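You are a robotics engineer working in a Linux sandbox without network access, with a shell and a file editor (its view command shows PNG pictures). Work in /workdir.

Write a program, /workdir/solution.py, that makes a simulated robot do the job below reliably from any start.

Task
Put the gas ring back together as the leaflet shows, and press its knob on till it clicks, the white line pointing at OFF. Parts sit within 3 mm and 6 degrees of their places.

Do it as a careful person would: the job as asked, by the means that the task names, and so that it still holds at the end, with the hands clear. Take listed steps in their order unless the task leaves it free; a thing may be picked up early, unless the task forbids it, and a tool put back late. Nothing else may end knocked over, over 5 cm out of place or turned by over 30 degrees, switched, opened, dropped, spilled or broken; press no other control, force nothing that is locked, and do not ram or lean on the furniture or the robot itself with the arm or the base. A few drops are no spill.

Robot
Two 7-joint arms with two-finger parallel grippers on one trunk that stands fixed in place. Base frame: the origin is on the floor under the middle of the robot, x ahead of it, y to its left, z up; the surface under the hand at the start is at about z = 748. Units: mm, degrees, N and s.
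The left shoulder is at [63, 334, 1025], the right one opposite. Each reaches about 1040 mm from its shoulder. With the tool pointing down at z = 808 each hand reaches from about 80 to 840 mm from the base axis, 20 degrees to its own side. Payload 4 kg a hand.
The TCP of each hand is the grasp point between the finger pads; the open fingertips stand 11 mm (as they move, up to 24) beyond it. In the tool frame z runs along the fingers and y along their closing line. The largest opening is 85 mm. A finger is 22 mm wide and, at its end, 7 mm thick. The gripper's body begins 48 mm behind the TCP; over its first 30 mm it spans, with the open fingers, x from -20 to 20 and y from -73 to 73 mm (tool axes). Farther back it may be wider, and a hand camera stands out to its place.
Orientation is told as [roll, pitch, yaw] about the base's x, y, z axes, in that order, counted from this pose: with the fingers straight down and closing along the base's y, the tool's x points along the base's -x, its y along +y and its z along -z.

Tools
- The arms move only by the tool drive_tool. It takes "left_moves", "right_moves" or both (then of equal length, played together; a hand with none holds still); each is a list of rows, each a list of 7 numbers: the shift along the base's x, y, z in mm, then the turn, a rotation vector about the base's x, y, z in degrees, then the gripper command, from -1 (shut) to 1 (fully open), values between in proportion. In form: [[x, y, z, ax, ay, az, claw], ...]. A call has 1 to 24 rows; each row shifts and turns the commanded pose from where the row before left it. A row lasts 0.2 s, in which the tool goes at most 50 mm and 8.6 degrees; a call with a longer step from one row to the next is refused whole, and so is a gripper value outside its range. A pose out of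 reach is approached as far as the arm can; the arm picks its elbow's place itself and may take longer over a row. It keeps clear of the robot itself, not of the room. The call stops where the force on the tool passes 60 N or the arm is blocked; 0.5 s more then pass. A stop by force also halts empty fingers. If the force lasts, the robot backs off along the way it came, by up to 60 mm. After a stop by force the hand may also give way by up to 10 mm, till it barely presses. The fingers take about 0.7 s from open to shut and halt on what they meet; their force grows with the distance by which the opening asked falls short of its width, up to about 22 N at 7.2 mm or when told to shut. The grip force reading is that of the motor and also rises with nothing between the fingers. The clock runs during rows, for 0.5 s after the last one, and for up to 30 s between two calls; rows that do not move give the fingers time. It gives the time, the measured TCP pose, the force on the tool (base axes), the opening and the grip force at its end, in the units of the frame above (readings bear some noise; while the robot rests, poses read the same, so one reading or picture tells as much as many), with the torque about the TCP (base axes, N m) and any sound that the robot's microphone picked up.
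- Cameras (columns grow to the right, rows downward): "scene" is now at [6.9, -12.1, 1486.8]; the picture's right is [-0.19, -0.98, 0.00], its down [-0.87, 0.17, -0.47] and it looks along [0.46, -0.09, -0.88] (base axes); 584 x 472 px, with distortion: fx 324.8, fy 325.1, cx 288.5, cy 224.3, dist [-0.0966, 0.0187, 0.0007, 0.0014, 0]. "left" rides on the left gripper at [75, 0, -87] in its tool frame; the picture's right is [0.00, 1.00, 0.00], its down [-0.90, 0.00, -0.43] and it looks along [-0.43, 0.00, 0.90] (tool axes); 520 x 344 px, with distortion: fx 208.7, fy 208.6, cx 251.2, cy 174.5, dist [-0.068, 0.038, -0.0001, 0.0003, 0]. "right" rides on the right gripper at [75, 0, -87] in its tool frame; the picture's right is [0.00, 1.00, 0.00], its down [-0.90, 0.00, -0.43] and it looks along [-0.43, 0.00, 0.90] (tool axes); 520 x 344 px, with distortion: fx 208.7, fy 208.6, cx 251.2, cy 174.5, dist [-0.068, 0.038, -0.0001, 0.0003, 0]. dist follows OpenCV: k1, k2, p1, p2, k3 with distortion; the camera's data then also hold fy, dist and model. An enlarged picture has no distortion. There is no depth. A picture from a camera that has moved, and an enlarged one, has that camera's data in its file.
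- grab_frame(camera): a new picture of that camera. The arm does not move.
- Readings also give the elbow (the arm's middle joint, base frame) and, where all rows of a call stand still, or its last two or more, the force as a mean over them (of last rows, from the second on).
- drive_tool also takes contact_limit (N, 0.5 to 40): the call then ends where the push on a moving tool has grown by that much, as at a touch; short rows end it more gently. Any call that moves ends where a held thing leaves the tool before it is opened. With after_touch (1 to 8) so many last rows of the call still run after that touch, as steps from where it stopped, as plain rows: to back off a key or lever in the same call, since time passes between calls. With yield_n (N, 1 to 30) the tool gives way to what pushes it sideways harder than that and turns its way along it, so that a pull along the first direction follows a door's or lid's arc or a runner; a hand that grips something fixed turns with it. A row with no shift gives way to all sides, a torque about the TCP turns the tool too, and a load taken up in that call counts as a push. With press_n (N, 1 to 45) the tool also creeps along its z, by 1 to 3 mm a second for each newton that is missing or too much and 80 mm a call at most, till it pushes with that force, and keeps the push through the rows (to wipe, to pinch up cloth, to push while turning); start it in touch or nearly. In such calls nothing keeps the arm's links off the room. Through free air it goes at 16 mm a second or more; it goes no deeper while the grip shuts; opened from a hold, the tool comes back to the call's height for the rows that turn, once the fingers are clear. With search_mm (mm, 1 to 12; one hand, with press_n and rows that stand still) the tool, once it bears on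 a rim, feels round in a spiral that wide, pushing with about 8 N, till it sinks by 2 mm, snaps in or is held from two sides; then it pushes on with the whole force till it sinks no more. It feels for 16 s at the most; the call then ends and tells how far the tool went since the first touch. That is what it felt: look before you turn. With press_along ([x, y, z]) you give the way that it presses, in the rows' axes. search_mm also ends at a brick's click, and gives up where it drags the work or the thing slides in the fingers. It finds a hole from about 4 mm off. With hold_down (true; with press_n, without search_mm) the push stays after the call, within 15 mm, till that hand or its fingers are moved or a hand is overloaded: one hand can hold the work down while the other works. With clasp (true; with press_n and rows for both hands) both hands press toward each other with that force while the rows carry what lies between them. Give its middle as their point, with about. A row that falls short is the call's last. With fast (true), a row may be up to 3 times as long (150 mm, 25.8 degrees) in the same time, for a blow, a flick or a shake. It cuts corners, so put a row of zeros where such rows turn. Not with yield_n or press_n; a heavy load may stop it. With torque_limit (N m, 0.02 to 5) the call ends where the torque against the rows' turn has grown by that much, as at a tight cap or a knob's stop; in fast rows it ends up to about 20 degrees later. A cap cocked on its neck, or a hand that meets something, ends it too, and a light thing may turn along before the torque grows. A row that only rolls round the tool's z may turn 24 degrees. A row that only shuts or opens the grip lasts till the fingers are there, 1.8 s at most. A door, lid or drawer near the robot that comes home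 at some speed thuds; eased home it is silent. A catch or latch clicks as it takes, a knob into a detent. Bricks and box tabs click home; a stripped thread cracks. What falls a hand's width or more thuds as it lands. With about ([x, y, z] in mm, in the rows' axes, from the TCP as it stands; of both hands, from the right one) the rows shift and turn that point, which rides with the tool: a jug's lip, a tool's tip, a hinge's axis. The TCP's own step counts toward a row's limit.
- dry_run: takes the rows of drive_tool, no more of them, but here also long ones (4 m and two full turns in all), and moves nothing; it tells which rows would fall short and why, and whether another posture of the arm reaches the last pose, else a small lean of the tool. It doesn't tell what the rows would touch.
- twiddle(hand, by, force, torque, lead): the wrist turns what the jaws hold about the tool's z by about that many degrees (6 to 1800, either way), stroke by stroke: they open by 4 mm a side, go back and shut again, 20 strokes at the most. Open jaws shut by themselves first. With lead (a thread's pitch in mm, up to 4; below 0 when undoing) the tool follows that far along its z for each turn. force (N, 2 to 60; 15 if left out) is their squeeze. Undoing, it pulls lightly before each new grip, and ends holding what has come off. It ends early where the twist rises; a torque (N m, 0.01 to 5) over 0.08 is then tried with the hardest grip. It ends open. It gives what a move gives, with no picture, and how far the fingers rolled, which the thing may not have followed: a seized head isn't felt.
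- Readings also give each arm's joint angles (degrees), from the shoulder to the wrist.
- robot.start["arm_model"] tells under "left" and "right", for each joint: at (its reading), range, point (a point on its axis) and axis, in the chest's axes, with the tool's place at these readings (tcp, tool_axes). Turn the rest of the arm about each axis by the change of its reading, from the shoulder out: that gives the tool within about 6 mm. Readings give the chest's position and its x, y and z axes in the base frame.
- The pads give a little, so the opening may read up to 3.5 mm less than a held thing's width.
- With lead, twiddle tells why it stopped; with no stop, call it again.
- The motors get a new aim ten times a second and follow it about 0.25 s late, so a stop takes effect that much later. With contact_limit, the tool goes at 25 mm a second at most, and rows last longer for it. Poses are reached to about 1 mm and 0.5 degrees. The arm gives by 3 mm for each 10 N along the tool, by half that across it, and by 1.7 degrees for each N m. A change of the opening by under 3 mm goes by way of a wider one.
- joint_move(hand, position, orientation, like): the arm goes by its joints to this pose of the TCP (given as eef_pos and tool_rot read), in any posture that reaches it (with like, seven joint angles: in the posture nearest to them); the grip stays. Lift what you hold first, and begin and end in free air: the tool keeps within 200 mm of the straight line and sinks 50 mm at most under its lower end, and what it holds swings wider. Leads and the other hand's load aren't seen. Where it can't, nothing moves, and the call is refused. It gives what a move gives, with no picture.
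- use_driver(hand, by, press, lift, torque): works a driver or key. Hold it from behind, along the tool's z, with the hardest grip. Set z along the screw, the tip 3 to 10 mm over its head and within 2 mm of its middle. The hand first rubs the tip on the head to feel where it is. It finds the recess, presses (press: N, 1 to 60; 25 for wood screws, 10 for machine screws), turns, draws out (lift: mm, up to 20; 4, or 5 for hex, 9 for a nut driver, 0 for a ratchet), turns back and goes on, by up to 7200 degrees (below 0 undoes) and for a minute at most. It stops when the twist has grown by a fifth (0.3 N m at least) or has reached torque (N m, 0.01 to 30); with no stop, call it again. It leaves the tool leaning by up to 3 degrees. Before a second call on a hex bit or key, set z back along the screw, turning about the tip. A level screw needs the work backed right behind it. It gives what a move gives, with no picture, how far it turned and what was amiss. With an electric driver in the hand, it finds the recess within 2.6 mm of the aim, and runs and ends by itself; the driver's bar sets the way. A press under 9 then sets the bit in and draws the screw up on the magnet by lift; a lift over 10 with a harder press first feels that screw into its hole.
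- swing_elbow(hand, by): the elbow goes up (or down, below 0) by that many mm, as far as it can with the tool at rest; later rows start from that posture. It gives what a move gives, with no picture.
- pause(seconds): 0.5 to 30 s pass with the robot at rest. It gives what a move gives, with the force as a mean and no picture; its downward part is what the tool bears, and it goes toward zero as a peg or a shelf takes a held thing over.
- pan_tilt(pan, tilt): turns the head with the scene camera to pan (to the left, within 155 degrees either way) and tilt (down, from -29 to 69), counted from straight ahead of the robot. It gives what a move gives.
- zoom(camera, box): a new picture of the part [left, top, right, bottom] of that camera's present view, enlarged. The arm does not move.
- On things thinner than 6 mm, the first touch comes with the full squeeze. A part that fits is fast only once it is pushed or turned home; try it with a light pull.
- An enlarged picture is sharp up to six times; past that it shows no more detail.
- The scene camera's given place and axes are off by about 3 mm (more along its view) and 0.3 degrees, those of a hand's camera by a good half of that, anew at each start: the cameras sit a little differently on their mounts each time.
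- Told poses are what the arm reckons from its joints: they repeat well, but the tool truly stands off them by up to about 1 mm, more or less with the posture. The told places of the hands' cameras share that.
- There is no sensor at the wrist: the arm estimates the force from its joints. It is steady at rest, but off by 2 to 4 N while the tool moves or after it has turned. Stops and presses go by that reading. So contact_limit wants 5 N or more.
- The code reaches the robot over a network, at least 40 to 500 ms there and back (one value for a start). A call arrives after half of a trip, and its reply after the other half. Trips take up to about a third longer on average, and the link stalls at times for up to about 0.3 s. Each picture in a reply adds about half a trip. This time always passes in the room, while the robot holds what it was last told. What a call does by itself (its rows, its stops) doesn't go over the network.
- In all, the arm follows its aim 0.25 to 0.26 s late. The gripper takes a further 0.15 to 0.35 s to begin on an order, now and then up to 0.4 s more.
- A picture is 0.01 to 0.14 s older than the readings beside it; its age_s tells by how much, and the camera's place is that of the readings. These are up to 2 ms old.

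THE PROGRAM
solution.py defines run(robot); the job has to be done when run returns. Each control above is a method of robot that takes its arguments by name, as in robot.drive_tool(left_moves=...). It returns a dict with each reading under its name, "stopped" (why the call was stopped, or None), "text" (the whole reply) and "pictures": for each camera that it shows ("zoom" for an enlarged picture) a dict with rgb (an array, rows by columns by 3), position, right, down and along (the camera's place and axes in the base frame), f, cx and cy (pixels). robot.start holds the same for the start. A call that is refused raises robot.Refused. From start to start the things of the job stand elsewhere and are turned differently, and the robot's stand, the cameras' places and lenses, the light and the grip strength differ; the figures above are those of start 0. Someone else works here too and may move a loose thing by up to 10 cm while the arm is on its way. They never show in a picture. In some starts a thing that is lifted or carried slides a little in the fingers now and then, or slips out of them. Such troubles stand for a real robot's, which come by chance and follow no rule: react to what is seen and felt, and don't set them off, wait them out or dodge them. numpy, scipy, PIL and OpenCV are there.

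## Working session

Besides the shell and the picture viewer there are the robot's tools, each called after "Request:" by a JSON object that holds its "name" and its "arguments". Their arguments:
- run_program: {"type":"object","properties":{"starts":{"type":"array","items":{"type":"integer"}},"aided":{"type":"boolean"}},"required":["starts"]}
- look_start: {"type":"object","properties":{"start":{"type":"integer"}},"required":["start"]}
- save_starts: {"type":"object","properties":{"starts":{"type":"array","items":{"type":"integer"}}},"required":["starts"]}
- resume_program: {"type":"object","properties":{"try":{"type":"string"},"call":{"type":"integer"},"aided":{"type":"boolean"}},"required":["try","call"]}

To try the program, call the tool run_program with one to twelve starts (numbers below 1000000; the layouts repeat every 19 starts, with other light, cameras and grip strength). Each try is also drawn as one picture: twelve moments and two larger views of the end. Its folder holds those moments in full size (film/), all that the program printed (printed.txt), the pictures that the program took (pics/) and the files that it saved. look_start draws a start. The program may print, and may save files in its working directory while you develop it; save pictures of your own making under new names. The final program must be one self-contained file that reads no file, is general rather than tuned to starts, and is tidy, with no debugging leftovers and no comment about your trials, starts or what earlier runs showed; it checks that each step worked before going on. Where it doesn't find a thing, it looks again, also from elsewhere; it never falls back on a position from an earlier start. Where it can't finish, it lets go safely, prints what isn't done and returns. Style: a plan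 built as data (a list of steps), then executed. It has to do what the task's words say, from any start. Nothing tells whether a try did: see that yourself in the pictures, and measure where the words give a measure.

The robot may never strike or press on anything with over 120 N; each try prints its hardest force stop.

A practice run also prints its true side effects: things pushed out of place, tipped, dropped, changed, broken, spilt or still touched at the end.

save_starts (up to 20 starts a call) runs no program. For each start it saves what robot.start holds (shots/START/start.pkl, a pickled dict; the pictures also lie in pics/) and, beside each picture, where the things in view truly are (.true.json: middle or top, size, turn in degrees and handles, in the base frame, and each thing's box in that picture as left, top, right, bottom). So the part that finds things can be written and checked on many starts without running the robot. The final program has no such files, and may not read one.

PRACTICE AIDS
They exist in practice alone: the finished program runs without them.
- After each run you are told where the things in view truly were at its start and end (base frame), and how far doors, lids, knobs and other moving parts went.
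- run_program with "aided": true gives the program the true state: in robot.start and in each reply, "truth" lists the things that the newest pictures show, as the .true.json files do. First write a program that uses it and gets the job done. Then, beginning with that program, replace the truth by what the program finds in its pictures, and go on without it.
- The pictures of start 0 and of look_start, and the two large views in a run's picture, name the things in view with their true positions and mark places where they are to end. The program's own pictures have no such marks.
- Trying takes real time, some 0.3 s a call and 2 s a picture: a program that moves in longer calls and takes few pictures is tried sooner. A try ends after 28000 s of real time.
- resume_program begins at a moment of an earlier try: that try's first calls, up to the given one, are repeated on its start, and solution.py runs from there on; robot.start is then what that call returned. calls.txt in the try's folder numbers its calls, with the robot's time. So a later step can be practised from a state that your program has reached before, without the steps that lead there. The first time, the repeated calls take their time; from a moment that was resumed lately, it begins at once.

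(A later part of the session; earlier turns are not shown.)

```bash
cd /workdir && ls && wc -l src/*.py && cat src/a_shapes.py
```

```text
__pycache__
build.sh
ctx.sh
dev
lg.sh
mont.py
pics
runs
shots
solution.py
src
start0
xlib.py
  432 src/a_shapes.py
  220 src/b_vision.py
  125 src/c_plan.py
  166 src/d_hand.py
  439 src/e_job.py
   68 src/z_debug.py
 1450 total
"""Put the gas ring together as its leaflet shows and press the knob on.

Every thing has a small model made of edges and solids. The edges are fitted to enlarged
pictures to measure a pose; the solids tell what is hidden and what a hand would hit.
PLAN lists the leaflet's steps. Each step finds its part, grips it, measures how it lies in
the fingers, lowers it onto its seat and looks whether it sits there.
Units are mm, degrees and N; poses are 4 x 4 matrices in the robot's base frame.
"""
from dataclasses import dataclass
from functools import lru_cache
from itertools import product

import cv2
import numpy as np
from numpy.linalg import inv, norm
from scipy.spatial.transform import Rotation

TABLE_Z = 748.0
X, Y, Z = np.eye(3)


# ---------------------------------------------------------------------------------- poses

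def shift(x=0.0, y=0.0, z=0.0):
    pose = np.eye(4)
    pose[:3, 3] = x, y, z
    return pose


def turn(vector):
    """The rotation by a rotation vector in degrees."""
    pose = np.eye(4)
    pose[:3, :3] = cv2.Rodrigues(np.radians(np.asarray(vector, float)))[0]
    return pose


def apply(pose, points):
    return np.asarray(points) @ pose[:3, :3].T + pose[:3, 3]


def nudged(pose, step=(0, 0, 0), spin=(0, 0, 0)):
    """The pose shifted along, and turned in place about, the base's axes."""
    result = turn(spin) @ pose
    result[:3, 3] = pose[:3, 3] + step
    return result


def difference(goal, pose):
    """The shift and the rotation vector that take pose to goal."""
    spin = Rotation.from_matrix(goal[:3, :3] @ pose[:3, :3].T).as_rotvec(degrees=True)
    return goal[:3, 3] - pose[:3, 3], spin


def angle_between(a, b):
    return np.degrees(np.arccos(np.clip(a @ b / (norm(a) * norm(b)), -1, 1)))


def heading(pose):
    """The turn about the vertical that is left when the tilt is taken out."""
    return np.degrees(np.arctan2(pose[1, 0] - pose[0, 1], pose[0, 0] + pose[1, 1]))


def wrapped(angle, period=360.0):
    return (angle + period / 2) % period - period / 2


def compass(count):
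    """Level unit vectors, evenly spread."""
    angle = np.arange(count) * 2 * np.pi / count
    return np.c_[np.cos(angle), np.sin(angle), np.zeros(count)]


def lattice(*axes):
    return np.stack(np.meshgrid(*axes, indexing="ij"), -1).reshape(-1, len(axes))


def centred(reach, step):
    count = int(round(reach / step))
    return np.arange(-count, count + 1) * float(step)


# --------------------------------------------------------------------------------- shapes

class Shape:
    """Edges to look for in pictures, and solids (tubes and blocks) that fill space."""

    def __init__(self, *members):
        """Members are (shape, pose) pairs that make up this shape."""
        self.edges = np.empty((0, 11))           # point, tangent, outward, rounding, weight
        self.tubes = np.empty((0, 4))            # inner radius, outer radius, half height, bevel
        self.blocks = np.empty((0, 4))           # three half sizes, bevel
        self.into_tubes = np.empty((0, 4, 4))
        self.into_blocks = np.empty((0, 4, 4))
        for shape, pose in members:
            edges = shape.edges.copy()
            edges[:, :9] = (edges[:, :9].reshape(-1, 3) @ pose[:3, :3].T).reshape(-1, 9)
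            edges[:, :3] += pose[:3, 3]
            self.edges = np.vstack([self.edges, edges])
            self.tubes = np.vstack([self.tubes, shape.tubes])
            self.blocks = np.vstack([self.blocks, shape.blocks])
            self.into_tubes = np.vstack([self.into_tubes, shape.into_tubes @ inv(pose)])
            self.into_blocks = np.vstack([self.into_blocks, shape.into_blocks @ inv(pose)])

    def _add_edge(self, points, tangents, outward, rounding, weight):
        rows = np.empty((len(points), 11))
        rows[:, :3], rows[:, 3:6], rows[:, 6:9] = points, tangents, outward
        rows[:, 9], rows[:, 10] = rounding, weight
        self.edges = np.vstack([self.edges, rows])

    def circles(self, profile, at=(0, 0), count=48, weight=1.0):
        """Level circles through the (radius, height) corners of a turned profile."""
        ring = compass(count)
        for radius, height in profile:
            self._add_edge(ring * radius + [*at, height], np.cross(Z, ring), 0, 0, weight)

    def line(self, start, end, count, rounding=0.0, outward=(0, 0, 0), weight=1.0):
        """A straight edge; with rounding, the axis of a rod or of a rounded corner."""
        start, along = np.asarray(start, float), np.subtract(end, start)
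        points = start + (np.arange(count)[:, None] + 0.5) / count * along
        outward = np.divide(outward, max(norm(outward), 1e-9))
        self._add_edge(points, along / norm(along), outward, rounding, weight)

    def polygon(self, corners, count, weight=1.0):
        for start, end in zip(corners, np.roll(corners, -1, axis=0)):
            self.line(start, end, count, weight=weight)

    def tube(self, inner, outer, low, high, at=(0, 0), bevel=0.5):
        self.tubes = np.vstack([self.tubes, [inner or -outer, outer, (high - low) / 2, bevel]])
        self.into_tubes = np.vstack([self.into_tubes, [inv(shift(*at, (low + high) / 2))]])

    def block(self, corner, opposite, bevel=0.4):
        self.blocks = np.vstack([self.blocks, [*abs(np.subtract(opposite, corner)) / 2, bevel]])
        self.into_blocks = np.vstack([self.into_blocks, [shift(*np.add(corner, opposite) / -2)]])

    def rounded_block(self, low, high, rounding, counts, weight=1.0):
        """A block with the outlines of its rounded upper and upright corners."""
        self.block(low, high, bevel=0.35 * rounding)
        (x0, y0, z0), (x1, y1, z1) = np.add(low, rounding), np.subtract(high, rounding)
        for y, side in ((y0, -Y), (y1, Y)):
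            self.line((x0, y, z1), (x1, y, z1), counts[0], rounding, side + Z, weight)
        for x, end in ((x0, -X), (x1, X)):
            self.line((x, y0, z1), (x, y1, z1), counts[1], rounding, end + Z, weight)
            for y, side in ((y0, -Y), (y1, Y)):
                self.line((x, y, z0), (x, y, z1), counts[2], rounding, side + end, weight)

    @staticmethod
    def _local(frames, points):
        """Coordinates as [axis, solid, point] in each solid's own frame."""
        return (frames[:, :3, :3] @ np.transpose(points) + frames[:, :3, 3:]).transpose(1, 0, 2)

    def hides(self, points, eye, grow=0.0):
        """Which points have a solid between them and the eye."""
        def span(start, ray, half):
            ray = np.where(abs(ray) < 1e-9, 1e-9, ray)
            first, second = (-half - start) / ray, (half - start) / ray
            return np.maximum(np.minimum(first, second), 0), np.minimum(np.maximum(first, second), 1)

        start = self._local(self.into_tubes, points)
        ray = self._local(self.into_tubes, [eye]) - start
        inner, outer, half, bevel = self.tubes.T[..., None]
        enter, leave = span(start[2], ray[2], half - bevel + grow)
        nearest = -(start[0] * ray[0] + start[1] * ray[1]) / (ray[0] ** 2 + ray[1] ** 2 + 1e-9)
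        first, middle, last = ((start[0] + t * ray[0]) ** 2 + (start[1] + t * ray[1]) ** 2
                               for t in (enter, np.clip(nearest, enter, leave), leave))
        in_tube = ((enter < leave) & (middle < (outer - bevel + grow) ** 2)
                   & (np.sqrt(np.maximum(first, last)) > inner + bevel - grow))
        start = self._local(self.into_blocks, points)
        ray = self._local(self.into_blocks, [eye]) - start
        enter, leave = span(start, ray, (self.blocks.T[:3] - self.blocks.T[3] + grow)[..., None])
        return in_tube.any(0) | (enter.max(0) < leave.min(0)).any(0)

    def distance(self, points):
        """How far each point is from the nearest solid (below zero inside one)."""
        def signed(excess):
            return np.sqrt((np.maximum(excess, 0) ** 2).sum(0)) + np.minimum(excess.max(0), 0)

        local = self._local(self.into_tubes, points)
        inner, outer, half, _ = self.tubes.T[..., None]
        radius = np.hypot(local[0], local[1])
        tubes = signed(np.stack([np.maximum(inner - radius, radius - outer), abs(local[2]) - half]))
        blocks = signed(abs(self._local(self.into_blocks, points)) - self.blocks.T[:3, :, None])
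        return np.vstack([tubes, blocks]).min(0, initial=1e3)

    def outline(self, pose, eye, stride=1):
        """The edge points that face the eye, with their tangents and weights, in the base frame."""
        eye = apply(inv(pose), eye)
        edges = self.edges[::stride]
        rods = edges[edges[:, 9] > 0]
        tangent, rounding = rods[:, 3:6], rods[:, 9:10]
        sight = eye - rods[:, :3]
        sight -= tangent * (sight * tangent).sum(1, keepdims=True)
        depth = np.maximum(norm(sight, axis=1, keepdims=True), rounding + 1e-6)
        rows = [edges[edges[:, 9] == 0]]
        for side in (-1, 1):
            normal = (sight * rounding + side * np.cross(tangent, sight)
                      * np.sqrt(depth ** 2 - rounding ** 2)) / depth ** 2
            grazed = rods.copy()
            grazed[:, :3] += rounding * normal
            rows.append(grazed[(normal * rods[:, 6:9]).sum(1) >= 0.7 * norm(rods[:, 6:9], axis=1)])
        rows = np.vstack(rows)
        rows = rows[~self.hides(rows[:, :3], eye)]
        return apply(pose, rows[:, :3]), rows[:, 3:6] @ pose[:3, :3].T, rows[:, 10]


def fourfold(shape, start=0.0):
    return Shape(*[(shape, turn(Z * (start + 90 * k))) for k in range(4)])


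BODY_HEIGHT, BOARD_HEIGHT = 61.0, 12.0
SHAFT = (-147.2, 0.0)


def body_shape(socket=98.1, socket_outer=11.0, socket_inner=6.3, socket_height=4.0, plate=43.6,
               plate_top=41.6, plate_height=7.0, jet=12.0, jet_top=10.6, jet_height=22.0,
               nozzle=7.9, igniter_at=36.4, igniter=3.4, shaft_height=14.0, washer_height=1.5):
    """The origin is on the top under the burner; x runs from the knob's shaft to the burner."""
    rubber = Shape()
    rubber.circles([(socket_outer, 0), (socket_outer, socket_height - 0.6), (socket_inner, 0),
                    (socket_inner, socket_height - 0.3)], (socket, 0), 20)
    rubber.tube(socket_inner, socket_outer, 0, socket_height, (socket, 0))
    shape = fourfold(rubber, 45)
    shape.rounded_block((-180, -125, -BODY_HEIGHT), (110, 125, 0), 6, (24, 20, 2), 0.5)
    shape.circles([(plate, 0)], weight=0.5)
    shape.circles([(plate, plate_height - 2), (plate_top, plate_height)])
    shape.tube(0, plate, -1, plate_height, bevel=1.1)
    shape.circles([(jet, plate_height), (jet, jet_height - 1.4), (jet_top, jet_height),
                   (nozzle, jet_height)], count=24)
    shape.line((0, 0, plate_height), (0, 0, jet_height - 1.4), 4, jet)
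    shape.tube(0, jet, 0, jet_height, bevel=0.8)
    shape.line((0, -igniter_at, 9), (0, -igniter_at, 32), 8, igniter)
    shape.tube(0, igniter, 0, 35, (0, -igniter_at))
    shape.circles([(9, 0), (9, washer_height)], SHAFT, 24)
    shape.tube(0, 9, -1, washer_height, SHAFT, 0.2)
    shape.circles([(3, shaft_height - 1), (2, shaft_height)], SHAFT, 12)
    shape.line((*SHAFT, 2), (*SHAFT, shaft_height - 1), 8, 3.0)
    shape.tube(0, 3, 0, shaft_height, SHAFT, 0.55)
    shape.polygon([(-124, 0, 0), (-117.7, 3.2, 0), (-117.7, -3.2, 0)], 4)
    shape.block((110, -85, -48), (127, -45, -20))
    return shape


def dish_shape(rim=78.0, rim_inner=75.7, height=13.4, wall_foot=75.4, wall_low=4.4, foot=78.0,
               foot_height=1.5, hole=44.6, hole_height=2.5):
    shape = Shape()
    shape.circles([(rim, height - 0.3), (rim_inner, height), (wall_foot, wall_low),
                   (foot, foot_height)], count=72)
    shape.circles([(hole, hole_height)], count=72, weight=2.0)
    shape.tube(75.7, 78, 2, height, bevel=0.45)
    shape.tube(hole, 76, 0, 2.5, bevel=0.4)
    return shape


def head_shape(radius=28.0, shoulder=16.0, spigot=17.2, height=22.0, bore=12.6, chamfer=0.8,
               lug_at=36.4, lug=8.5, lug_height=8.0, lug_bore=4.45):
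    """x points at the lug that goes over the igniter."""
    shape = Shape()
    shape.circles([(radius, chamfer), (radius, shoulder - chamfer), (radius - chamfer, shoulder),
                   (spigot, shoulder), (spigot, height - chamfer), (spigot - chamfer, height),
                   (bore + chamfer, height), (bore, height - chamfer)])
    shape.circles([(bore, chamfer)], count=24)
    shape.line((0, 0, 1), (0, 0, shoulder - 1), 5, radius)
    shape.tube(bore, radius, 0, shoulder)
    shape.tube(bore, spigot, 0, height)
    shape.circles([(lug, chamfer), (lug, lug_height - chamfer), (lug - chamfer, lug_height),
                   (lug_bore + chamfer, lug_height), (lug_bore, lug_height - chamfer)],
                  (lug_at, 0), 20)
    shape.line((lug_at, 0, 1), (lug_at, 0, lug_height - 1), 3, lug)
    shape.tube(lug_bore, lug, 0, lug_height, (lug_at, 0))
    return shape


def crown_shape(radius=29.1, flange=5.0, shoulder=12.0, spigot=21.8, height=17.0, bore=18.0,
                chamfer=0.8):
    shape = Shape()
    shape.circles([(radius, chamfer), (spigot, height - chamfer), (spigot - chamfer, height),
                   (bore + chamfer, height), (bore, height - chamfer), (bore, chamfer)])
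    shape.circles([(radius, flange - chamfer), (radius - chamfer, flange), (spigot, shoulder),
                   (bore, flange - chamfer), (bore, shoulder + chamfer)], weight=0.4)
    shape.circles([(radius - 0.4, shoulder)], weight=0.2)
    shape.tube(bore, radius, 0, shoulder, bevel=0.6)
    shape.tube(bore, spigot, 0, height, bevel=0.45)
    return shape


def cap_shape(radius=28.5, foot=28.4, side=9.0):
    shape = Shape()
    shape.circles([(foot, 0.4), (radius, side)], count=90)
    shape.line((0, 0, 1), (0, 0, side - 1), 4, radius)
    shape.tube(0, radius, 0, side, bevel=0.3)
    shape.tube(0, 20, 5, 11, bevel=0.8)
    return shape


def support_shape(outer=101.8, inner=94.3, ring_low=17.4, ring_high=26.6, half=3.1, tip=34.1,
                  step=49.7, under=47.0, ledge=54.0, top=62.0, leg=92.5, leg_outer=102.7,
                  foot_at=98.1, foot=5.4):
    """x runs along one of the four arms."""
    arm = Shape()
    corners = [(leg_outer, ring_high + 2), (leg_outer, top), (step, top), (step, ledge),
               (tip, ledge), (tip, under), (leg, under), (leg, ring_high + 2)]
    for (x0, z0), (x1, z1), count in zip(corners, corners[1:], (8, 12, 3, 4, 3, 12, 6)):
        for y in (-half, half):
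            arm.line((x0, y, z0), (x1, y, z1), count)
    for x, z in corners[1:6]:
        arm.line((x, -half, z), (x, half, z), 2)
    arm.block((tip, -half, under), (leg_outer, half, ledge))
    arm.block((step, -half, under), (leg_outer, half, top))
    arm.block((leg, -half, ring_low), (leg_outer, half, top))
    arm.line((foot_at, 0, 1), (foot_at, 0, ring_low), 6, foot)
    arm.circles([(foot - 0.2, 0.5)], (foot_at, 0), 12)
    arm.tube(0, foot, 0, ring_low, (foot_at, 0))
    shape = fourfold(arm)
    shape.circles([(r, z) for r in (inner, outer) for z in (ring_low, ring_high)], count=90)
    shape.tube(inner, outer, ring_low, ring_high)
    return shape


def trivet_shape(outer=48.0, inner=42.3, height=12.0, chamfer=0.8, half=2.4, spoke_low=1.0):
    """x runs along one of the four spokes."""
    spoke = Shape()
    for y in (-half, half):
        spoke.line((4, y, height), (inner - 1, y, height), 12)
        spoke.line((4, y, spoke_low), (inner - 1, y, spoke_low), 12, weight=0.6)
    spoke.block((0, -half, spoke_low), (inner + 1, half, height))
    shape = fourfold(spoke)
    shape.circles([(outer, height - chamfer), (outer - chamfer, height),
                   (inner + chamfer / 2, height - chamfer / 2)], count=64)
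    shape.circles([(outer, chamfer), (inner, chamfer)], count=64, weight=0.6)
    shape.tube(inner, outer, 0, height, bevel=0.45)
    return shape


def knob_shape(foot=17.0, neck=15.5, shoulder=14.0, length=14.9, half=5.4, height=28.2,
               rounding=3.0, mark_from=1.9, mark_to=12.6, mark_half=1.4):
    """x runs along the white line, toward the end that it points at."""
    shape = Shape()
    shape.circles([(foot, 0.1), (neck, shoulder)], count=60)
    for share in (0.2, 0.4, 0.6, 0.8):
        shape.line((0, 0, share * shoulder - 1), (0, 0, share * shoulder + 1), 1,
                   foot + share * (neck - foot))
    shape.tube(0, neck, 0, shoulder, bevel=0.2)
    shape.tube(0, (foot + neck) / 2, 0, shoulder / 2, bevel=0.1)
    shape.rounded_block((-length, -half, shoulder - 2), (length, half, height), rounding, (14, 4, 7))
    for y in (-mark_half, mark_half):
        shape.line((mark_from, y, height), (mark_to, y, height), 8, weight=2.0)
    for x in (mark_from, mark_to):
        shape.line((x, -mark_half, height), (x, mark_half, height), 3, weight=2.0)
    return shape


def board_shape():
    """The origin is in the middle of its top; y runs along its length."""
    shape = Shape()
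    shape.polygon([(-169, -379, 0), (169, -379, 0), (169, 379, 0), (-169, 379, 0)], 40)
    shape.block((-170, -380, -BOARD_HEIGHT), (170, 380, 0))
    return shape


def leaflet_shape(lean=28.0, height=300.0):
    """The origin is in the middle of its lower edge; it leans back toward x."""
    sheet = Shape()
    sheet.polygon([(0, -210, 0), (0, 210, 0), (0, 210, height), (0, -210, height)], 30)
    sheet.block((0, -210, 0), (4, 210, height))
    shape = Shape((sheet, turn(Y * lean)))
    shape.block((100, -210, 0), (195, 210, 180), bevel=40)
    return shape


FULL_OPENING = 85.2


def fingertip(opening):
    """How far the fingertips stand beyond the TCP at this opening."""
    return 11.0 + 57.0 * (np.sqrt(1 - (opening / 114 - 0.08) ** 2) - 0.745)


def pad_shape(gap=42.6, rubber=1.55, thick=6.6, half=11.0, tip=11.1, length=37.5, rounding=4.9):
    """The outlines of the fully open finger pads, in the tool frame."""
    pad = Shape()
    arc = [(np.sin(a), np.cos(a)) for a in np.radians([0, 30, 60, 90])]
    side = [(half - rounding + rounding * s, tip - rounding + rounding * c) for s, c in arc]
    side.append((half, tip - length))
    path = side[::-1] + [(-x, z) for x, z in side[:1]]
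    for (x0, z0), (x1, z1), count in zip(path[1:], path[2:], (2, 2, 2, 10)):
        pad.line((x0, 0, z0), (x1, 0, z1), count)
    for (x0, z0), (x1, z1), count in zip(side, side[1:], (2, 2, 2, 20)):
        pad.line((-x0, 0, z0), (-x1, 0, z1), count)
    shape = Shape((pad, shift(y=gap)), (pad, shift(y=-gap)))
    for sign in (-1, 1):
        for depth in (rubber, thick):
            y = sign * (gap + depth)
            shape.line((half, y, tip - length), (half, y, tip - rounding), 16)
        shape.line((half, sign * (gap + rubber), tip - length), (half, y, tip - length), 6)
        shape.line((half - rounding, sign * gap, tip - rounding),
                   (half - rounding, y, tip - rounding), 10, rounding, X + Z)
    return shape


@lru_cache(None)
def gripper_shape(opening):
    """What the gripper hides from its own camera, in the tool frame."""
    shape, inner, tip = Shape(), opening / 2, fingertip(opening)
    for sign in (-1, 1):
        shape.block((-11, sign * inner, tip - 38), (11, sign * (inner + 7.6), tip))
        shape.block((-8, sign * inner, tip - 45), (8, sign * (inner + 14), tip - 6))
        shape.block((-15, sign * (inner - 4), -70), (15, sign * (inner + 33), tip - 37))
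        shape.block((-20, sign * max(inner - 22, 2), -90), (20, sign * (inner + 36), tip - 52))
    shape.block((-20, -40, -100), (20, 40, -48))
    return shape


@lru_cache(None)
def gripper_points(opening):
    """Points on the gripper, its camera and the wrist, in the tool frame."""
    inner, tip = opening / 2, fingertip(opening)
    across = (-11, -5.5, 0, 5.5, 11)
    finger = [lattice((-7, 0, 7), (inner, inner + 4, inner + 7.5), [tip]),
              lattice(across, (inner, inner + 7.5), tip - np.array([4, 9, 15, 22, 30])),
              lattice((-8, 0, 8), [inner + 14], tip - np.array([7, 13, 20, 28, 36])),
              lattice((-14, 0, 14), [inner + 24], [tip - 40])]
    for share in np.linspace(0, 1, 6):
        outer = (1 - share) * (inner + 34) + share * (65 + opening / 11)
        finger.append(lattice((-14, 0, 14), [outer], [(1 - share) * (tip - 45) - share * 88]))
    finger = np.vstack(finger)
    return np.vstack([finger, finger * (1, -1, 1),
                      lattice((-20, 0, 20), centred(30, 15), [-48]),
                      lattice((45, 60, 72, 84, 96), (-15, 0, 15), (-83, -105)),
                      lattice((-48, -35), (-17, 0, 17), [-80]),
                      lattice((60, 82), centred(45, 22.5), (-130, -155)),
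                      *[compass(12) * 48 + (0, 0, z) for z in (-95, -140, -190, -240)]])
```

```bash
cd /workdir && cat src/b_vision.py
```

```text
# --------------------------------------------------------------------------------- vision

class View:
    """A picture without distortion and the pose of the camera that took it."""

    def __init__(self, rgb, camera, focal, centre, screen=None):
        self.rgb = rgb.astype(np.float32)
        self.camera, self.eye = camera, camera[:3, 3]
        self.focal, self.centre = focal, np.asarray(centre, float)
        self.screen = screen or Shape()          # what the robot itself puts in the way
        self.size = np.array(rgb.shape[1::-1])
        self._cache = {}

    def project(self, points):
        local = (points - self.eye) @ self.camera[:3, :3]
        return local[..., :2] / np.maximum(local[..., 2:], 1.0) * self.focal + self.centre

    def shows(self, points, border=3):
        pixels = self.project(points)
        return ((pixels > border) & (pixels < self.size - 1 - border)).all(-1)

    def scale(self, point):
        """Pixels to the mm at this point."""
        return self.focal / max((point - self.eye) @ self.camera[:3, 2], 1.0)

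    def normals(self, points, tangents):
        along = self.project(points + 0.1 * tangents) - self.project(points)
        return along[:, ::-1] * (-1, 1) / (norm(along, axis=1, keepdims=True) + 1e-12)

    def reduced(self, factor):
        """This view made smaller by about that factor."""
        level = int(np.clip(round(2 * np.log2(factor)), 0, 8))
        if level and level not in self._cache:
            ratio = 2 ** (-level / 2)
            rgb = cv2.resize(self.rgb, None, fx=ratio, fy=ratio, interpolation=cv2.INTER_AREA)
            self._cache[level] = View(rgb, self.camera, self.focal * ratio,
                                      (self.centre + 0.5) * ratio - 0.5, self.screen)
        return self._cache[level] if level else self

    @property
    def gradients(self):
        """Per pixel: the colour gradient's products xx, xy and yy, and the brightness."""
        if "gradients" not in self._cache:
            smooth = cv2.GaussianBlur(self.rgb, (0, 0), 0.7)
            dx, dy = (cv2.Scharr(smooth, cv2.CV_32F, *order) / 32 for order in ((1, 0), (0, 1)))
            self._cache["gradients"] = np.dstack([(dx * dx).sum(2), (dx * dy).sum(2),
                                                  (dy * dy).sum(2), smooth.mean(2) + 25])
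        return self._cache["gradients"]

    @property
    def edge_maps(self):
        """For each of eight directions: how clearly an edge of that direction passes nearby."""
        if "edges" not in self._cache:
            xx, xy, yy, light = self.gradients.transpose(2, 0, 1)
            power = np.hypot(xx - yy, 2 * xy) / light ** 2
            angle = np.arctan2(2 * xy, xx - yy)
            strength = power / (power + 0.1 ** 2)
            maps = np.array([cv2.GaussianBlur(cv2.dilate(
                strength * np.maximum(np.cos(angle - k * np.pi / 4), 0), np.ones((2, 2))), (0, 0), 0.8)
                for k in range(8)])
            maps -= 0.7 * maps.mean(0)
            maps[:, [0, -1]] = maps[:, :, [0, -1]] = 0
            self._cache["edges"] = maps
        return self._cache["edges"]

    @property
    def colours(self):
        """Per pixel: the logarithms of the brightness and of red over blue."""
        if "colours" not in self._cache:
            rgb = cv2.GaussianBlur(self.rgb, (0, 0), 1.0) + 12
            self._cache["colours"] = np.log(np.dstack([rgb.mean(2), rgb[..., 0] / rgb[..., 2]]))
        return self._cache["colours"]

    def sample(self, image, points):
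        pixels = np.clip(np.rint(self.project(points)).astype(int), 0, self.size - 1)
        return image[pixels[..., 1], pixels[..., 0]]

    def nearest_edges(self, pixels, normals, blur):
        """The signed way from each pixel to the edges near it, and how sure that match is."""
        ways = centred(3 * blur + 1, 0.5)
        spots = (pixels[:, None] + ways[:, None] * normals[:, None]).astype(np.float32)
        xx, xy, yy, light = cv2.remap(self.gradients, spots, None, cv2.INTER_LINEAR).transpose(2, 0, 1)
        nx, ny = normals.T[..., None]
        across = np.maximum(nx * nx * xx + 2 * nx * ny * xy + ny * ny * yy, 0)
        power = np.maximum(across - 3 * (xx + yy - across), 0) / np.maximum(light, 1) ** 2
        across = np.sqrt(across)
        before, here, after = across[:, :-2], across[:, 1:-1], across[:, 2:]
        peak = (here > before) & (here >= after)
        ways = ways[1:-1] + 0.25 * peak * (before - after) / np.minimum(before - 2 * here + after, -1e-9)
        votes = peak * (power / (power + 0.06 ** 2))[:, 1:-1] * np.exp(-0.5 * (ways / blur) ** 2)
        return (votes * ways).sum(1) / (votes.sum(1) + 1e-9), votes.max(1)


@dataclass
class Sighting:
    pose: np.ndarray
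    match: float     # the share of the edges in plain view that the picture confirms
    seen: float      # the share of the edges that is in plain view


def exposed(shape, pose, view, cover, stride=1):
    """The outline that lies in the picture with nothing in front of it, and its share of all."""
    points, tangents, weights = shape.outline(pose, view.eye, stride)
    free = view.shows(points) & ~view.screen.hides(points, view.eye, 1.5)
    if cover is not None:
        free &= ~cover.hides(points, view.eye, 0.3)
    return points[free], tangents[free], weights[free], weights[free].sum() / weights.sum()


def fit(shape, pose, views, cover=None, reach=2.0, slack=(10, 10, 10, 10, 10, 10)):
    """Pull the shape's edges onto those in the views, from up to about twice reach away.

    Slack says how far the pose may stray along and about the base's axes."""
    start, stiffness = pose, 1 / np.square(np.array(slack, float))
    blurs = [reach / 2 ** k for k in range(8) if reach / 2 ** k > 0.3] + [0.22]
    for blur in blurs:
        outlines = [exposed(shape, pose, view, cover) for view in views]
        anchor = inv(pose)
        for _ in range(4):
            normal = np.diag(stiffness)
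            pull = stiffness * np.concatenate(difference(start, pose))
            motion, confirmed, total = pose @ anchor, np.zeros((2, 2)), 1e-3 * np.eye(2)
            for view, (points, tangents, weights, _) in zip(views, outlines):
                if len(points) < 10:
                    continue
                points, tangents = apply(motion, points), tangents @ motion[:3, :3].T
                view = view.reduced(blur * view.scale(points.mean(0)) / 2.2)
                width = max(blur * view.scale(points.mean(0)), 0.9)
                pixels, normals = view.project(points), view.normals(points, tangents)
                ways, sure = view.nearest_edges(pixels, normals, width)
                slant = -(normals * (pixels - view.centre)).sum(1) / view.focal
                depth = (points - view.eye) @ view.camera[:3, 2]
                rate = np.c_[normals, slant] @ view.camera[:3, :3].T * (view.focal / depth)[:, None]
                rate = np.c_[rate, np.radians(np.cross(points - pose[:3, 3], rate))]
                trust = weights * sure / (sure + 0.2) / (2 * width) ** 2
                normal = normal + rate.T @ (rate * trust[:, None])
                pull = pull + 1.25 * rate.T @ (trust * ways)
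                confirmed += normals.T * (weights * sure) @ normals
                total += normals.T * weights @ normals
            step = np.linalg.solve(normal, pull)
            pose = nudged(pose, step[:3], step[3:])
            if abs(step).max() < 0.04 * blur:
                break
    match = np.sqrt(abs(np.linalg.det(confirmed) / np.linalg.det(total)))   # both ways count alike
    return Sighting(pose, match, max(outline[3] for outline in outlines))


def scan(shape, poses, offsets, view, grain, cover=None, keep=3):
    """Try each pose at each offset on a picture of about grain mm a pixel; return the best."""
    view = view.reduced(grain * view.scale(poses[0][:3, 3]))
    maps, results = view.edge_maps, []
    steps = (offsets @ view.camera[:3, :3]).astype(np.float32)
    for pose in poses:
        points, tangents, weights, seen = exposed(shape, pose, view, cover, 1 + len(shape.edges) // 250)
        if seen < 0.1:
            continue
        normals = view.normals(points, tangents)
        bins = np.rint(np.arctan2(normals[:, 1], normals[:, 0]) * 8 / np.pi).astype(int) % 8
        local = ((points - view.eye) @ view.camera[:3, :3]).astype(np.float32)
        zoom = view.focal / (local[:, 2] + steps[:, 2:])
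        columns, rows = (np.clip((local[:, k] + steps[:, k:k + 1]) * zoom + float(view.centre[k] + 0.5),
                                 0, int(view.size[k]) - 1).astype(np.int32) for k in (0, 1))
        scores = maps[bins, rows, columns] @ weights / weights.sum() * min(1.0, 0.5 + seen)
        best = scores.argmax()
        results.append((scores[best], nudged(pose, offsets[best])))
    results.sort(key=lambda result: -result[0])
    return [pose for _, pose in results[:keep]]


def spots(views, places, probe, count):
    """The places at which a round patch stands out most from what lies all round it."""
    tint, rings = probe
    scores = np.zeros(len(places))
    for view in views:
        shown = view.shows(places, 0)
        image = view.colours @ np.array(tint, np.float32)
        contrast = np.array([[view.sample(image, places[shown] + on * way + height * Z)
                              - view.sample(image, places[shown] + off * way + height * Z)
                              for way in compass(12)] for on, off, height in rings])
        contrast = np.sort(np.tanh(contrast / 0.45).mean(0), axis=0)
        scores[shown] = np.maximum(scores[shown], contrast[1:9].mean(0))
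    found = []
    while len(found) < count and scores.max() > 0.12:
        best = scores.argmax()
        distance = norm(places - places[best], axis=1)
        found.append(places[(scores > scores[best] - 0.03) & (distance < 15)].mean(0))
        scores[distance < 26] = 0
    return found


def best_fit(shape, poses, view, cover, reach, slack):
    """The fit that matches best; of two that match alike, the more upright one."""
    return max((fit(shape, pose, [view], cover, reach, slack) for pose in poses),
               key=lambda found: found.match - 0.0015 * angle_between(found.pose[:3, 2], Z),
               default=Sighting(np.eye(4), 0.0, 0.0))


def camera_pose(picture):
    pose = shift(*picture["position"])
    left, _, right = np.linalg.svd(np.array([picture[k] for k in ("right", "down", "along")]).T)
    pose[:3, :3] = left @ right
    return pose


def enlarge(robot, name, lens, camera, points):
    """An enlarged picture of these points from the camera with this lens and pose."""
    height, width = lens["rgb"].shape[:2]
    local = apply(inv(camera), points)
    flat = np.clip(local[:, :2] / np.maximum(local[:, 2:], 1.0), -1.3, 1.3)
    square = (flat ** 2).sum(1, keepdims=True)
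    k1, k2 = lens["dist"][:2]
    pixels = flat * (1 + k1 * square + k2 * square ** 2) * lens["f"] + (lens["cx"], lens["cy"])
    size = np.array([width, height])
    low, high = np.clip(pixels.min(0), 0, size - 1), np.clip(pixels.max(0), 0, size - 1)
    half = np.maximum((high - low) / 2, size / 13)
    middle = np.clip((low + high) / 2, half, size - 1 - half)
    box = [int(v) for v in np.rint([*(middle - half), *(middle + half)])]
    return robot.zoom(camera=name, box=box)["pictures"]["zoom"]
```

```bash
cd /workdir && cat src/c_plan.py src/d_hand.py
```

```text
# -------------------------------------------------------------------------- parts and plan

DOWN = turn(Y * 180)
GREY, DARK, BRASS = (-0.5, -1.0), (-1.0, -0.3), (0.0, 1.0)


@dataclass(frozen=True, eq=False)
class Grip:
    tool: np.ndarray     # the tool's pose in the part's frame
    width: float         # the opening that holds the part
    opening: float       # the opening to come and to leave with
    cost: float


def grips(width, opening, tip, angles, offsets=((0, 0),), leans=(0, 10, 20), cost=0.0):
    """Grips with the fingertips that high, turned round the part and leaning in its plane."""
    result = []
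    for angle, offset, lean in product(angles, offsets, sorted({*leans, *np.negative(leans)})):
        for rise in sorted({share * 11 * np.sin(np.radians(abs(lean))) for share in (0.3, 1.0)}):
            tool = (turn(Z * angle) @ shift(*offset, tip + rise) @ turn(Y * lean) @ DOWN
                    @ shift(z=-fingertip(width)))
            result.append(Grip(tool, width, opening, cost + abs(lean) / 15 + (rise / 2.5) ** 2))
    return result


@dataclass(frozen=True, eq=False)
class Part:
    name: str
    shape: Shape
    radius: float
    height: float
    period: float        # the turn after which it looks the same; 0 if it is round
    tilts: tuple         # how far it may lie tilted
    probe: tuple         # its tint, and (radius on it, radius off it, height) to compare at
    grips: list

    def surround(self, pose, margin):
        """Points that enclose the part at this pose."""
        ring = compass(12) * (norm(self.shape.edges[:, :2], axis=1).max() + margin)
        return apply(pose, np.vstack([ring - Z * margin / 2, ring + Z * (self.height + margin / 2)]))

    def aligned(self, pose, model):
        """Of the poses that look like this one, the one that is turned most like the model."""
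        angle = heading(inv(pose) @ model)
        return pose @ turn(Z * (angle - wrapped(angle, self.period) if self.period else angle))

    def locate(self, view, guess, cover, reach, depth=4.0):
        """Its pose within reach of the guessed place, however it is turned and tilted."""
        grain, middle = max(1.0, self.radius / 40), shift(z=self.height / 2)
        slack = (10, 10, depth, 10, 10, 10)
        turns = np.arange(0, self.period or 1, np.clip(220 * grain / self.radius, 5, 15))
        tilts = [Z * 0] + [way * tilt for tilt in self.tilts for way in compass(tilt // 2 + 3)]
        place = shift(*(guess @ middle)[:3, 3])
        poses = [guess] + [place @ turn(tilt) @ turn(Z * angle) @ inv(middle)
                           for tilt, angle in product(tilts, turns)]
        offsets = lattice(centred(reach, 1.4 * grain), centred(reach, 1.4 * grain), [0])
        poses = scan(self.shape, poses, offsets, view, 1.2 * grain, cover, keep=10)
        found = best_fit(self.shape, poses, view, cover, 1.3 * grain, slack)
        found = self.spun(view, found, cover, 180, slack)
        return Sighting(self.aligned(found.pose, guess), found.match, found.seen)

    def spun(self, view, found, cover, reach, slack):
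        """The sighting with the best of the turns about the part's own axis."""
        if self.period < 360 or not found.seen:
            return found
        poses = [found.pose @ turn(Z * angle) for angle in centred(reach, 3)]
        offsets = lattice(centred(2.1, 0.7), centred(2.1, 0.7), [0])
        poses = [found.pose] + scan(self.shape, poses, offsets, view, 0.7, cover)
        return best_fit(self.shape, poses, view, cover, 0.8, slack)

    def follow(self, view, guess, cover, tool):
        """Its pose when it may have slid and swivelled between the fingers of this tool."""
        grain = max(0.8, self.radius / 60)
        pivot = tool @ shift(z=15)
        poses = [pivot @ turn(Y * swivel) @ turn(Z * roll) @ inv(pivot) @ guess
                 for swivel, roll in product(centred(36, 3), centred(6, 3) if self.radius > 40 else [0])]
        offsets = lattice(centred(10, grain), [0], centred(10, grain)) @ tool[:3, :3].T
        poses = [guess] + scan(self.shape, poses, offsets, view, grain, cover, keep=4)
        found = best_fit(self.shape, poses, view, cover, 1.2 * grain, (5,) * 6)
        return self.spun(view, found, cover, 36, (5,) * 6)


ALL_ROUND, QUARTERS, FAR_LEANS = range(0, 360, 15), range(0, 360, 90), (0, 10, 20, 30, 40)
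BODY, BOARD, LEAFLET = body_shape(), board_shape(), leaflet_shape()
DISH = Part("drip dish", dish_shape(), 78, 13.4, 0, (6, 12), (GREY, [(60, 95, 4), (60, 28, 2)]),
            grips(4.3, 20, 5.5, ALL_ROUND, ((0, 76.5), (0, -76.5)), (0, 8, 16)))
HEAD = Part("burner head", head_shape(), 28, 22, 360, (12, 24), (GREY, [(22, 48, 14)]),
            grips(56.0, 71, 3.0, range(135, 226, 15), leans=FAR_LEANS)
            + grips(56.0, 71, 3.0, range(-45, 46, 15), leans=FAR_LEANS, cost=4))
CROWN = Part("flame crown", crown_shape(), 29, 17, 0, (12, 24), (BRASS, [(24, 42, 12)]),
             grips(58.1, 71, 2.0, ALL_ROUND, leans=FAR_LEANS))
CAP = Part("burner cap", cap_shape(), 28.5, 11, 0, (10, 20), (DARK, [(10, 40, 8), (22, 40, 8)]),
           grips(56.9, 70, 1.6, ALL_ROUND, leans=(0, 10, 20, 30)))
SUPPORT = Part("pan support", support_shape(), 103, 62, 90, (4,),
               (DARK, [(98, 116, 22), (98, 80, 22)]),
               grips(68.9, 85, 47.0, QUARTERS, ((0, 68.4), (0, -68.4)), (0, 10)))
TRIVET = Part("trivet", trivet_shape(), 48, 12, 90, (8, 16), (GREY, [(45, 60, 9), (45, 30, 9)]),
              grips(6.0, 19, 2.5, QUARTERS, ((19, 0), (-19, 0))))
KNOB = Part("knob", knob_shape(), 17, 28, 360, (12, 24, 36), (DARK, [(11, 30, 12)]),
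            grips(10.8, 26, 15.0, [180], leans=(0, 10, 20, 30))
            + grips(10.8, 26, 15.0, [0], leans=(0, 10, 20, 30), cost=1)
            + grips(32.5, 46, 4.0, ALL_ROUND, leans=FAR_LEANS, cost=8))
SEARCH_ORDER = (DISH, SUPPORT, CROWN, HEAD, TRIVET, CAP, KNOB)


@dataclass(frozen=True, eq=False)
class Step:
    part: Part
    seat: np.ndarray     # the part's place in the body's frame
    entry: float         # how far over the seat it meets what guides it
    on: Part = None      # the part that centres it, if not the body
    press: tuple = ()    # the forces with which to press it on, in turn, till it clicks


PLAN = [
    Step(DISH, shift(), entry=8),
    Step(HEAD, shift(z=8.2) @ turn(Z * -90), entry=27),
    Step(CROWN, shift(z=23.7), entry=6, on=HEAD),
    Step(CAP, shift(z=35.7), entry=6, on=CROWN),
    Step(SUPPORT, turn(Z * 45), entry=4),
    Step(TRIVET, shift(z=54.3), entry=8, on=SUPPORT),
    Step(KNOB, shift(*SHAFT, 2), entry=12, press=(20, 30, 40)),
]


# ------------------------------------------------------------------------------------ arms

UPPER_ARM, FOREARM, WRIST_TO_TCP = 420.0, 314.0, 309.5
MOUNT = shift(75, 0, -87) @ turn(Y * -25.5) @ turn(Z * 90)
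REST_HEIGHT, CRUISE_HEIGHT = 1050.0, 945.0


class Setback(Exception):
    """Something went wrong that another attempt may mend."""


def at_height(pose, height):
    return nudged(pose, Z * (height - pose[2, 3]))


def attitude(tool):
    """The tool's turn about the vertical, and its tilt away from straight down."""
    yaw = heading(tool @ DOWN)
    return yaw, difference(tool, turn(Z * yaw) @ DOWN)[1]


class Hand:
    """One arm with its gripper and camera."""

    def __init__(self, robot, side):
        self.robot, self.side, self.sign = robot, side, 1 if side == "left" else -1
        self.reading, self.lens = robot.start, robot.start["pictures"][side]
        self.shoulder = np.add(robot.start["chest position"], (63, 334 * self.sign, 0))
        self.mount, self.opening, self.resting = MOUNT, FULL_OPENING, False
        self.offset = np.zeros(3)                # from the told TCP to the one the camera implies
        self.offset = difference(camera_pose(self.lens) @ inv(MOUNT), self.pose)[0]
        self.aim = self.pose                     # the commanded pose, from which rows count

    def read(self, name):
        return self.reading[f"{self.side}_{name}"]

    @property
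    def pose(self):
        pose = shift(*(self.read("eef_pos") + self.offset))
        pose[:3, :3] = Rotation.from_euler("xyz", self.read("tool_rot"), degrees=True).as_matrix()
        return pose @ DOWN

    def wrist(self, tool):
        return apply(tool, -WRIST_TO_TCP * Z) - self.shoulder

    def bearing(self, tool):
        x, y, _ = self.wrist(tool)
        return np.degrees(np.arctan2(y, x))

    def twist(self, tool):
        """About how far the last joint is turned from the middle of its range."""
        return wrapped(heading(tool @ DOWN) - self.bearing(tool) - 180)

    def strain(self, tool):
        """How near to its limits the arm comes at this pose, with the elbow up."""
        wrist = self.wrist(tool)
        span = norm(wrist)
        if not 240 < span < 728:
            return np.inf
        way = wrist / span
        up = (Z - way * way[2]) / norm(way[:2])
        along = (UPPER_ARM ** 2 - FOREARM ** 2 + span ** 2) / (2 * span)
        forearm = wrist - along * way - np.sqrt(UPPER_ARM ** 2 - along ** 2) * up
        level_bend = np.degrees(np.arcsin(way @ (forearm / FOREARM - tool[:3, 2]) / 2)) * 2
        excess = np.array([(330 - span) / 35, (span - 660) / 25, (10 - level_bend) / 10,
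                           (angle_between(forearm, tool[:3, 2]) - 95) / 10,
                           (260 - norm((wrist + self.shoulder)[:2])) / 35])
        return (np.maximum(excess, 0) ** 2).sum() + (self.twist(tool) / 125) ** 6 + span / 600

    def path(self, goals, stride, spin):
        """Evenly spaced poses from here through the goals, turning the way the wrist allows."""
        poses = [self.aim]
        joint = -self.sign * self.read("joint angles")[6]
        twist = joint + wrapped(self.twist(poses[0]) - joint)
        for goal in goals:
            start = poses[-1]
            (yaw, tilt), (goal_yaw, goal_tilt) = attitude(start), attitude(goal)
            swing, carried = wrapped(goal_yaw - yaw), self.bearing(goal) - self.bearing(start)
            if abs(swing) + abs(carried) > 25:
                swing = self.twist(goal) - twist + carried
            twist += swing - carried
            count = int(max(norm(goal[:3, 3] - start[:3, 3]) / stride,
                            np.hypot(swing, norm(goal_tilt - tilt)) / spin)) + 1
            for share in np.arange(1, count + 1) / count:
                poses.append(shift(*(start + share * (goal - start))[:3, 3])
                             @ turn(tilt + share * (goal_tilt - tilt))
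                             @ turn(Z * (yaw + share * swing)) @ DOWN)
        return poses

    def rows(self, poses):
        claw = float(min(self.opening / 42.5 - 1, 1))
        return [[*map(float, np.concatenate(difference(after, before))), claw]
                for before, after in zip(poses, poses[1:])]

    def drive(self, poses, **options):
        """Go along the poses; return why the arm stopped, or None."""
        rows = self.rows(poses)
        self.resting, self.heard = False, ""
        for first in range(0, len(rows), 24):
            self.reading = self.robot.drive_tool(**{f"{self.side}_moves": rows[first:first + 24]},
                                                 **options)
            self.heard += self.reading.get("heard") or ""
            if self.reading["stopped"]:
                break
        step, spin = difference(self.pose, poses[-1])
        lost = self.reading["stopped"] or norm(step) > 4 or norm(spin) > 2
        self.aim = self.pose if lost else nudged(poses[-1], 0.2 * step, 0.2 * spin)
        return self.reading["stopped"]

    def reaches(self, goals):
        rows = self.rows(self.path(goals, 1000, 70))
        return "fall short" not in self.robot.dry_run(**{f"{self.side}_moves": rows})["text"]

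    def move(self, *goals, stride=40.0):
        """Go through free air and settle at the last goal."""
        poses = self.path(goals, stride, 7.5)
        stopped = self.drive(poses + poses[-1:] * (len(poses) > 4))
        step, spin = difference(goals[-1], self.pose)
        if stopped or norm(step) > 12 or norm(spin) > 5:
            raise Setback(f"the {self.side} hand did not get there: {stopped or 'out of reach'}")

    def feel(self, goal, stride, force):
        """Go slowly toward the goal till something touches; return the way that is left."""
        poses = self.path([goal], stride, 2)
        way = difference(goal, poses[0])[0]
        stopped = self.drive(poses, contact_limit=force)
        left = np.clip(difference(goal, self.pose)[0] @ way / (way @ way + 1e-9), 0, 1)
        if stopped and "on the row's line" in stopped:
            self.aim = nudged(goal, -left * way, left * difference(poses[0], goal)[1])
        return left * norm(way)

    def open_to(self, opening):
        self.opening = opening
        self.drive([self.aim] * 2)

    def holds(self, grip):
        return self.opening == 0 and abs(self.read("grip_width") - grip.width) < 2.8

    def rest(self):
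        """Go out to the hand's own side, clear of the work and of the head camera's view."""
        if not self.resting:
            goal = shift(380, 580 * self.sign, REST_HEIGHT) @ turn(Z * (180 + 38 * self.sign)) @ DOWN
            self.move(at_height(self.pose, max(self.pose[2, 3], CRUISE_HEIGHT + 40)), goal)
            self.resting = True

    def look(self, points):
        """An enlarged picture of these points."""
        picture = enlarge(self.robot, self.side, self.lens, self.pose @ self.mount, points)
        tool = camera_pose(picture) @ inv(MOUNT)
        self.offset = self.offset + 0.5 * difference(tool, self.pose)[0]
        fingers = Shape((gripper_shape(round(self.read("grip_width"))), tool))
        view = View(picture["rgb"], tool @ self.mount, picture["f"], (picture["cx"], picture["cy"]),
                    fingers)
        return view, tool

    def calibrate(self):
        """Learn from the open finger pads where the camera really sits."""
        pads = pad_shape()
        view, tool = self.look(apply(self.pose, pads.edges[:, :3] * (1.3, 1.15, 1.3)))
        view.screen = Shape()
        found = fit(pads, tool, [view], reach=2.0, slack=(3, 3, 3, 0.1, 0.1, 0.1))
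        if found.match > 0.55:
            self.mount = inv(found.pose) @ view.camera
        return found.match > 0.55
```

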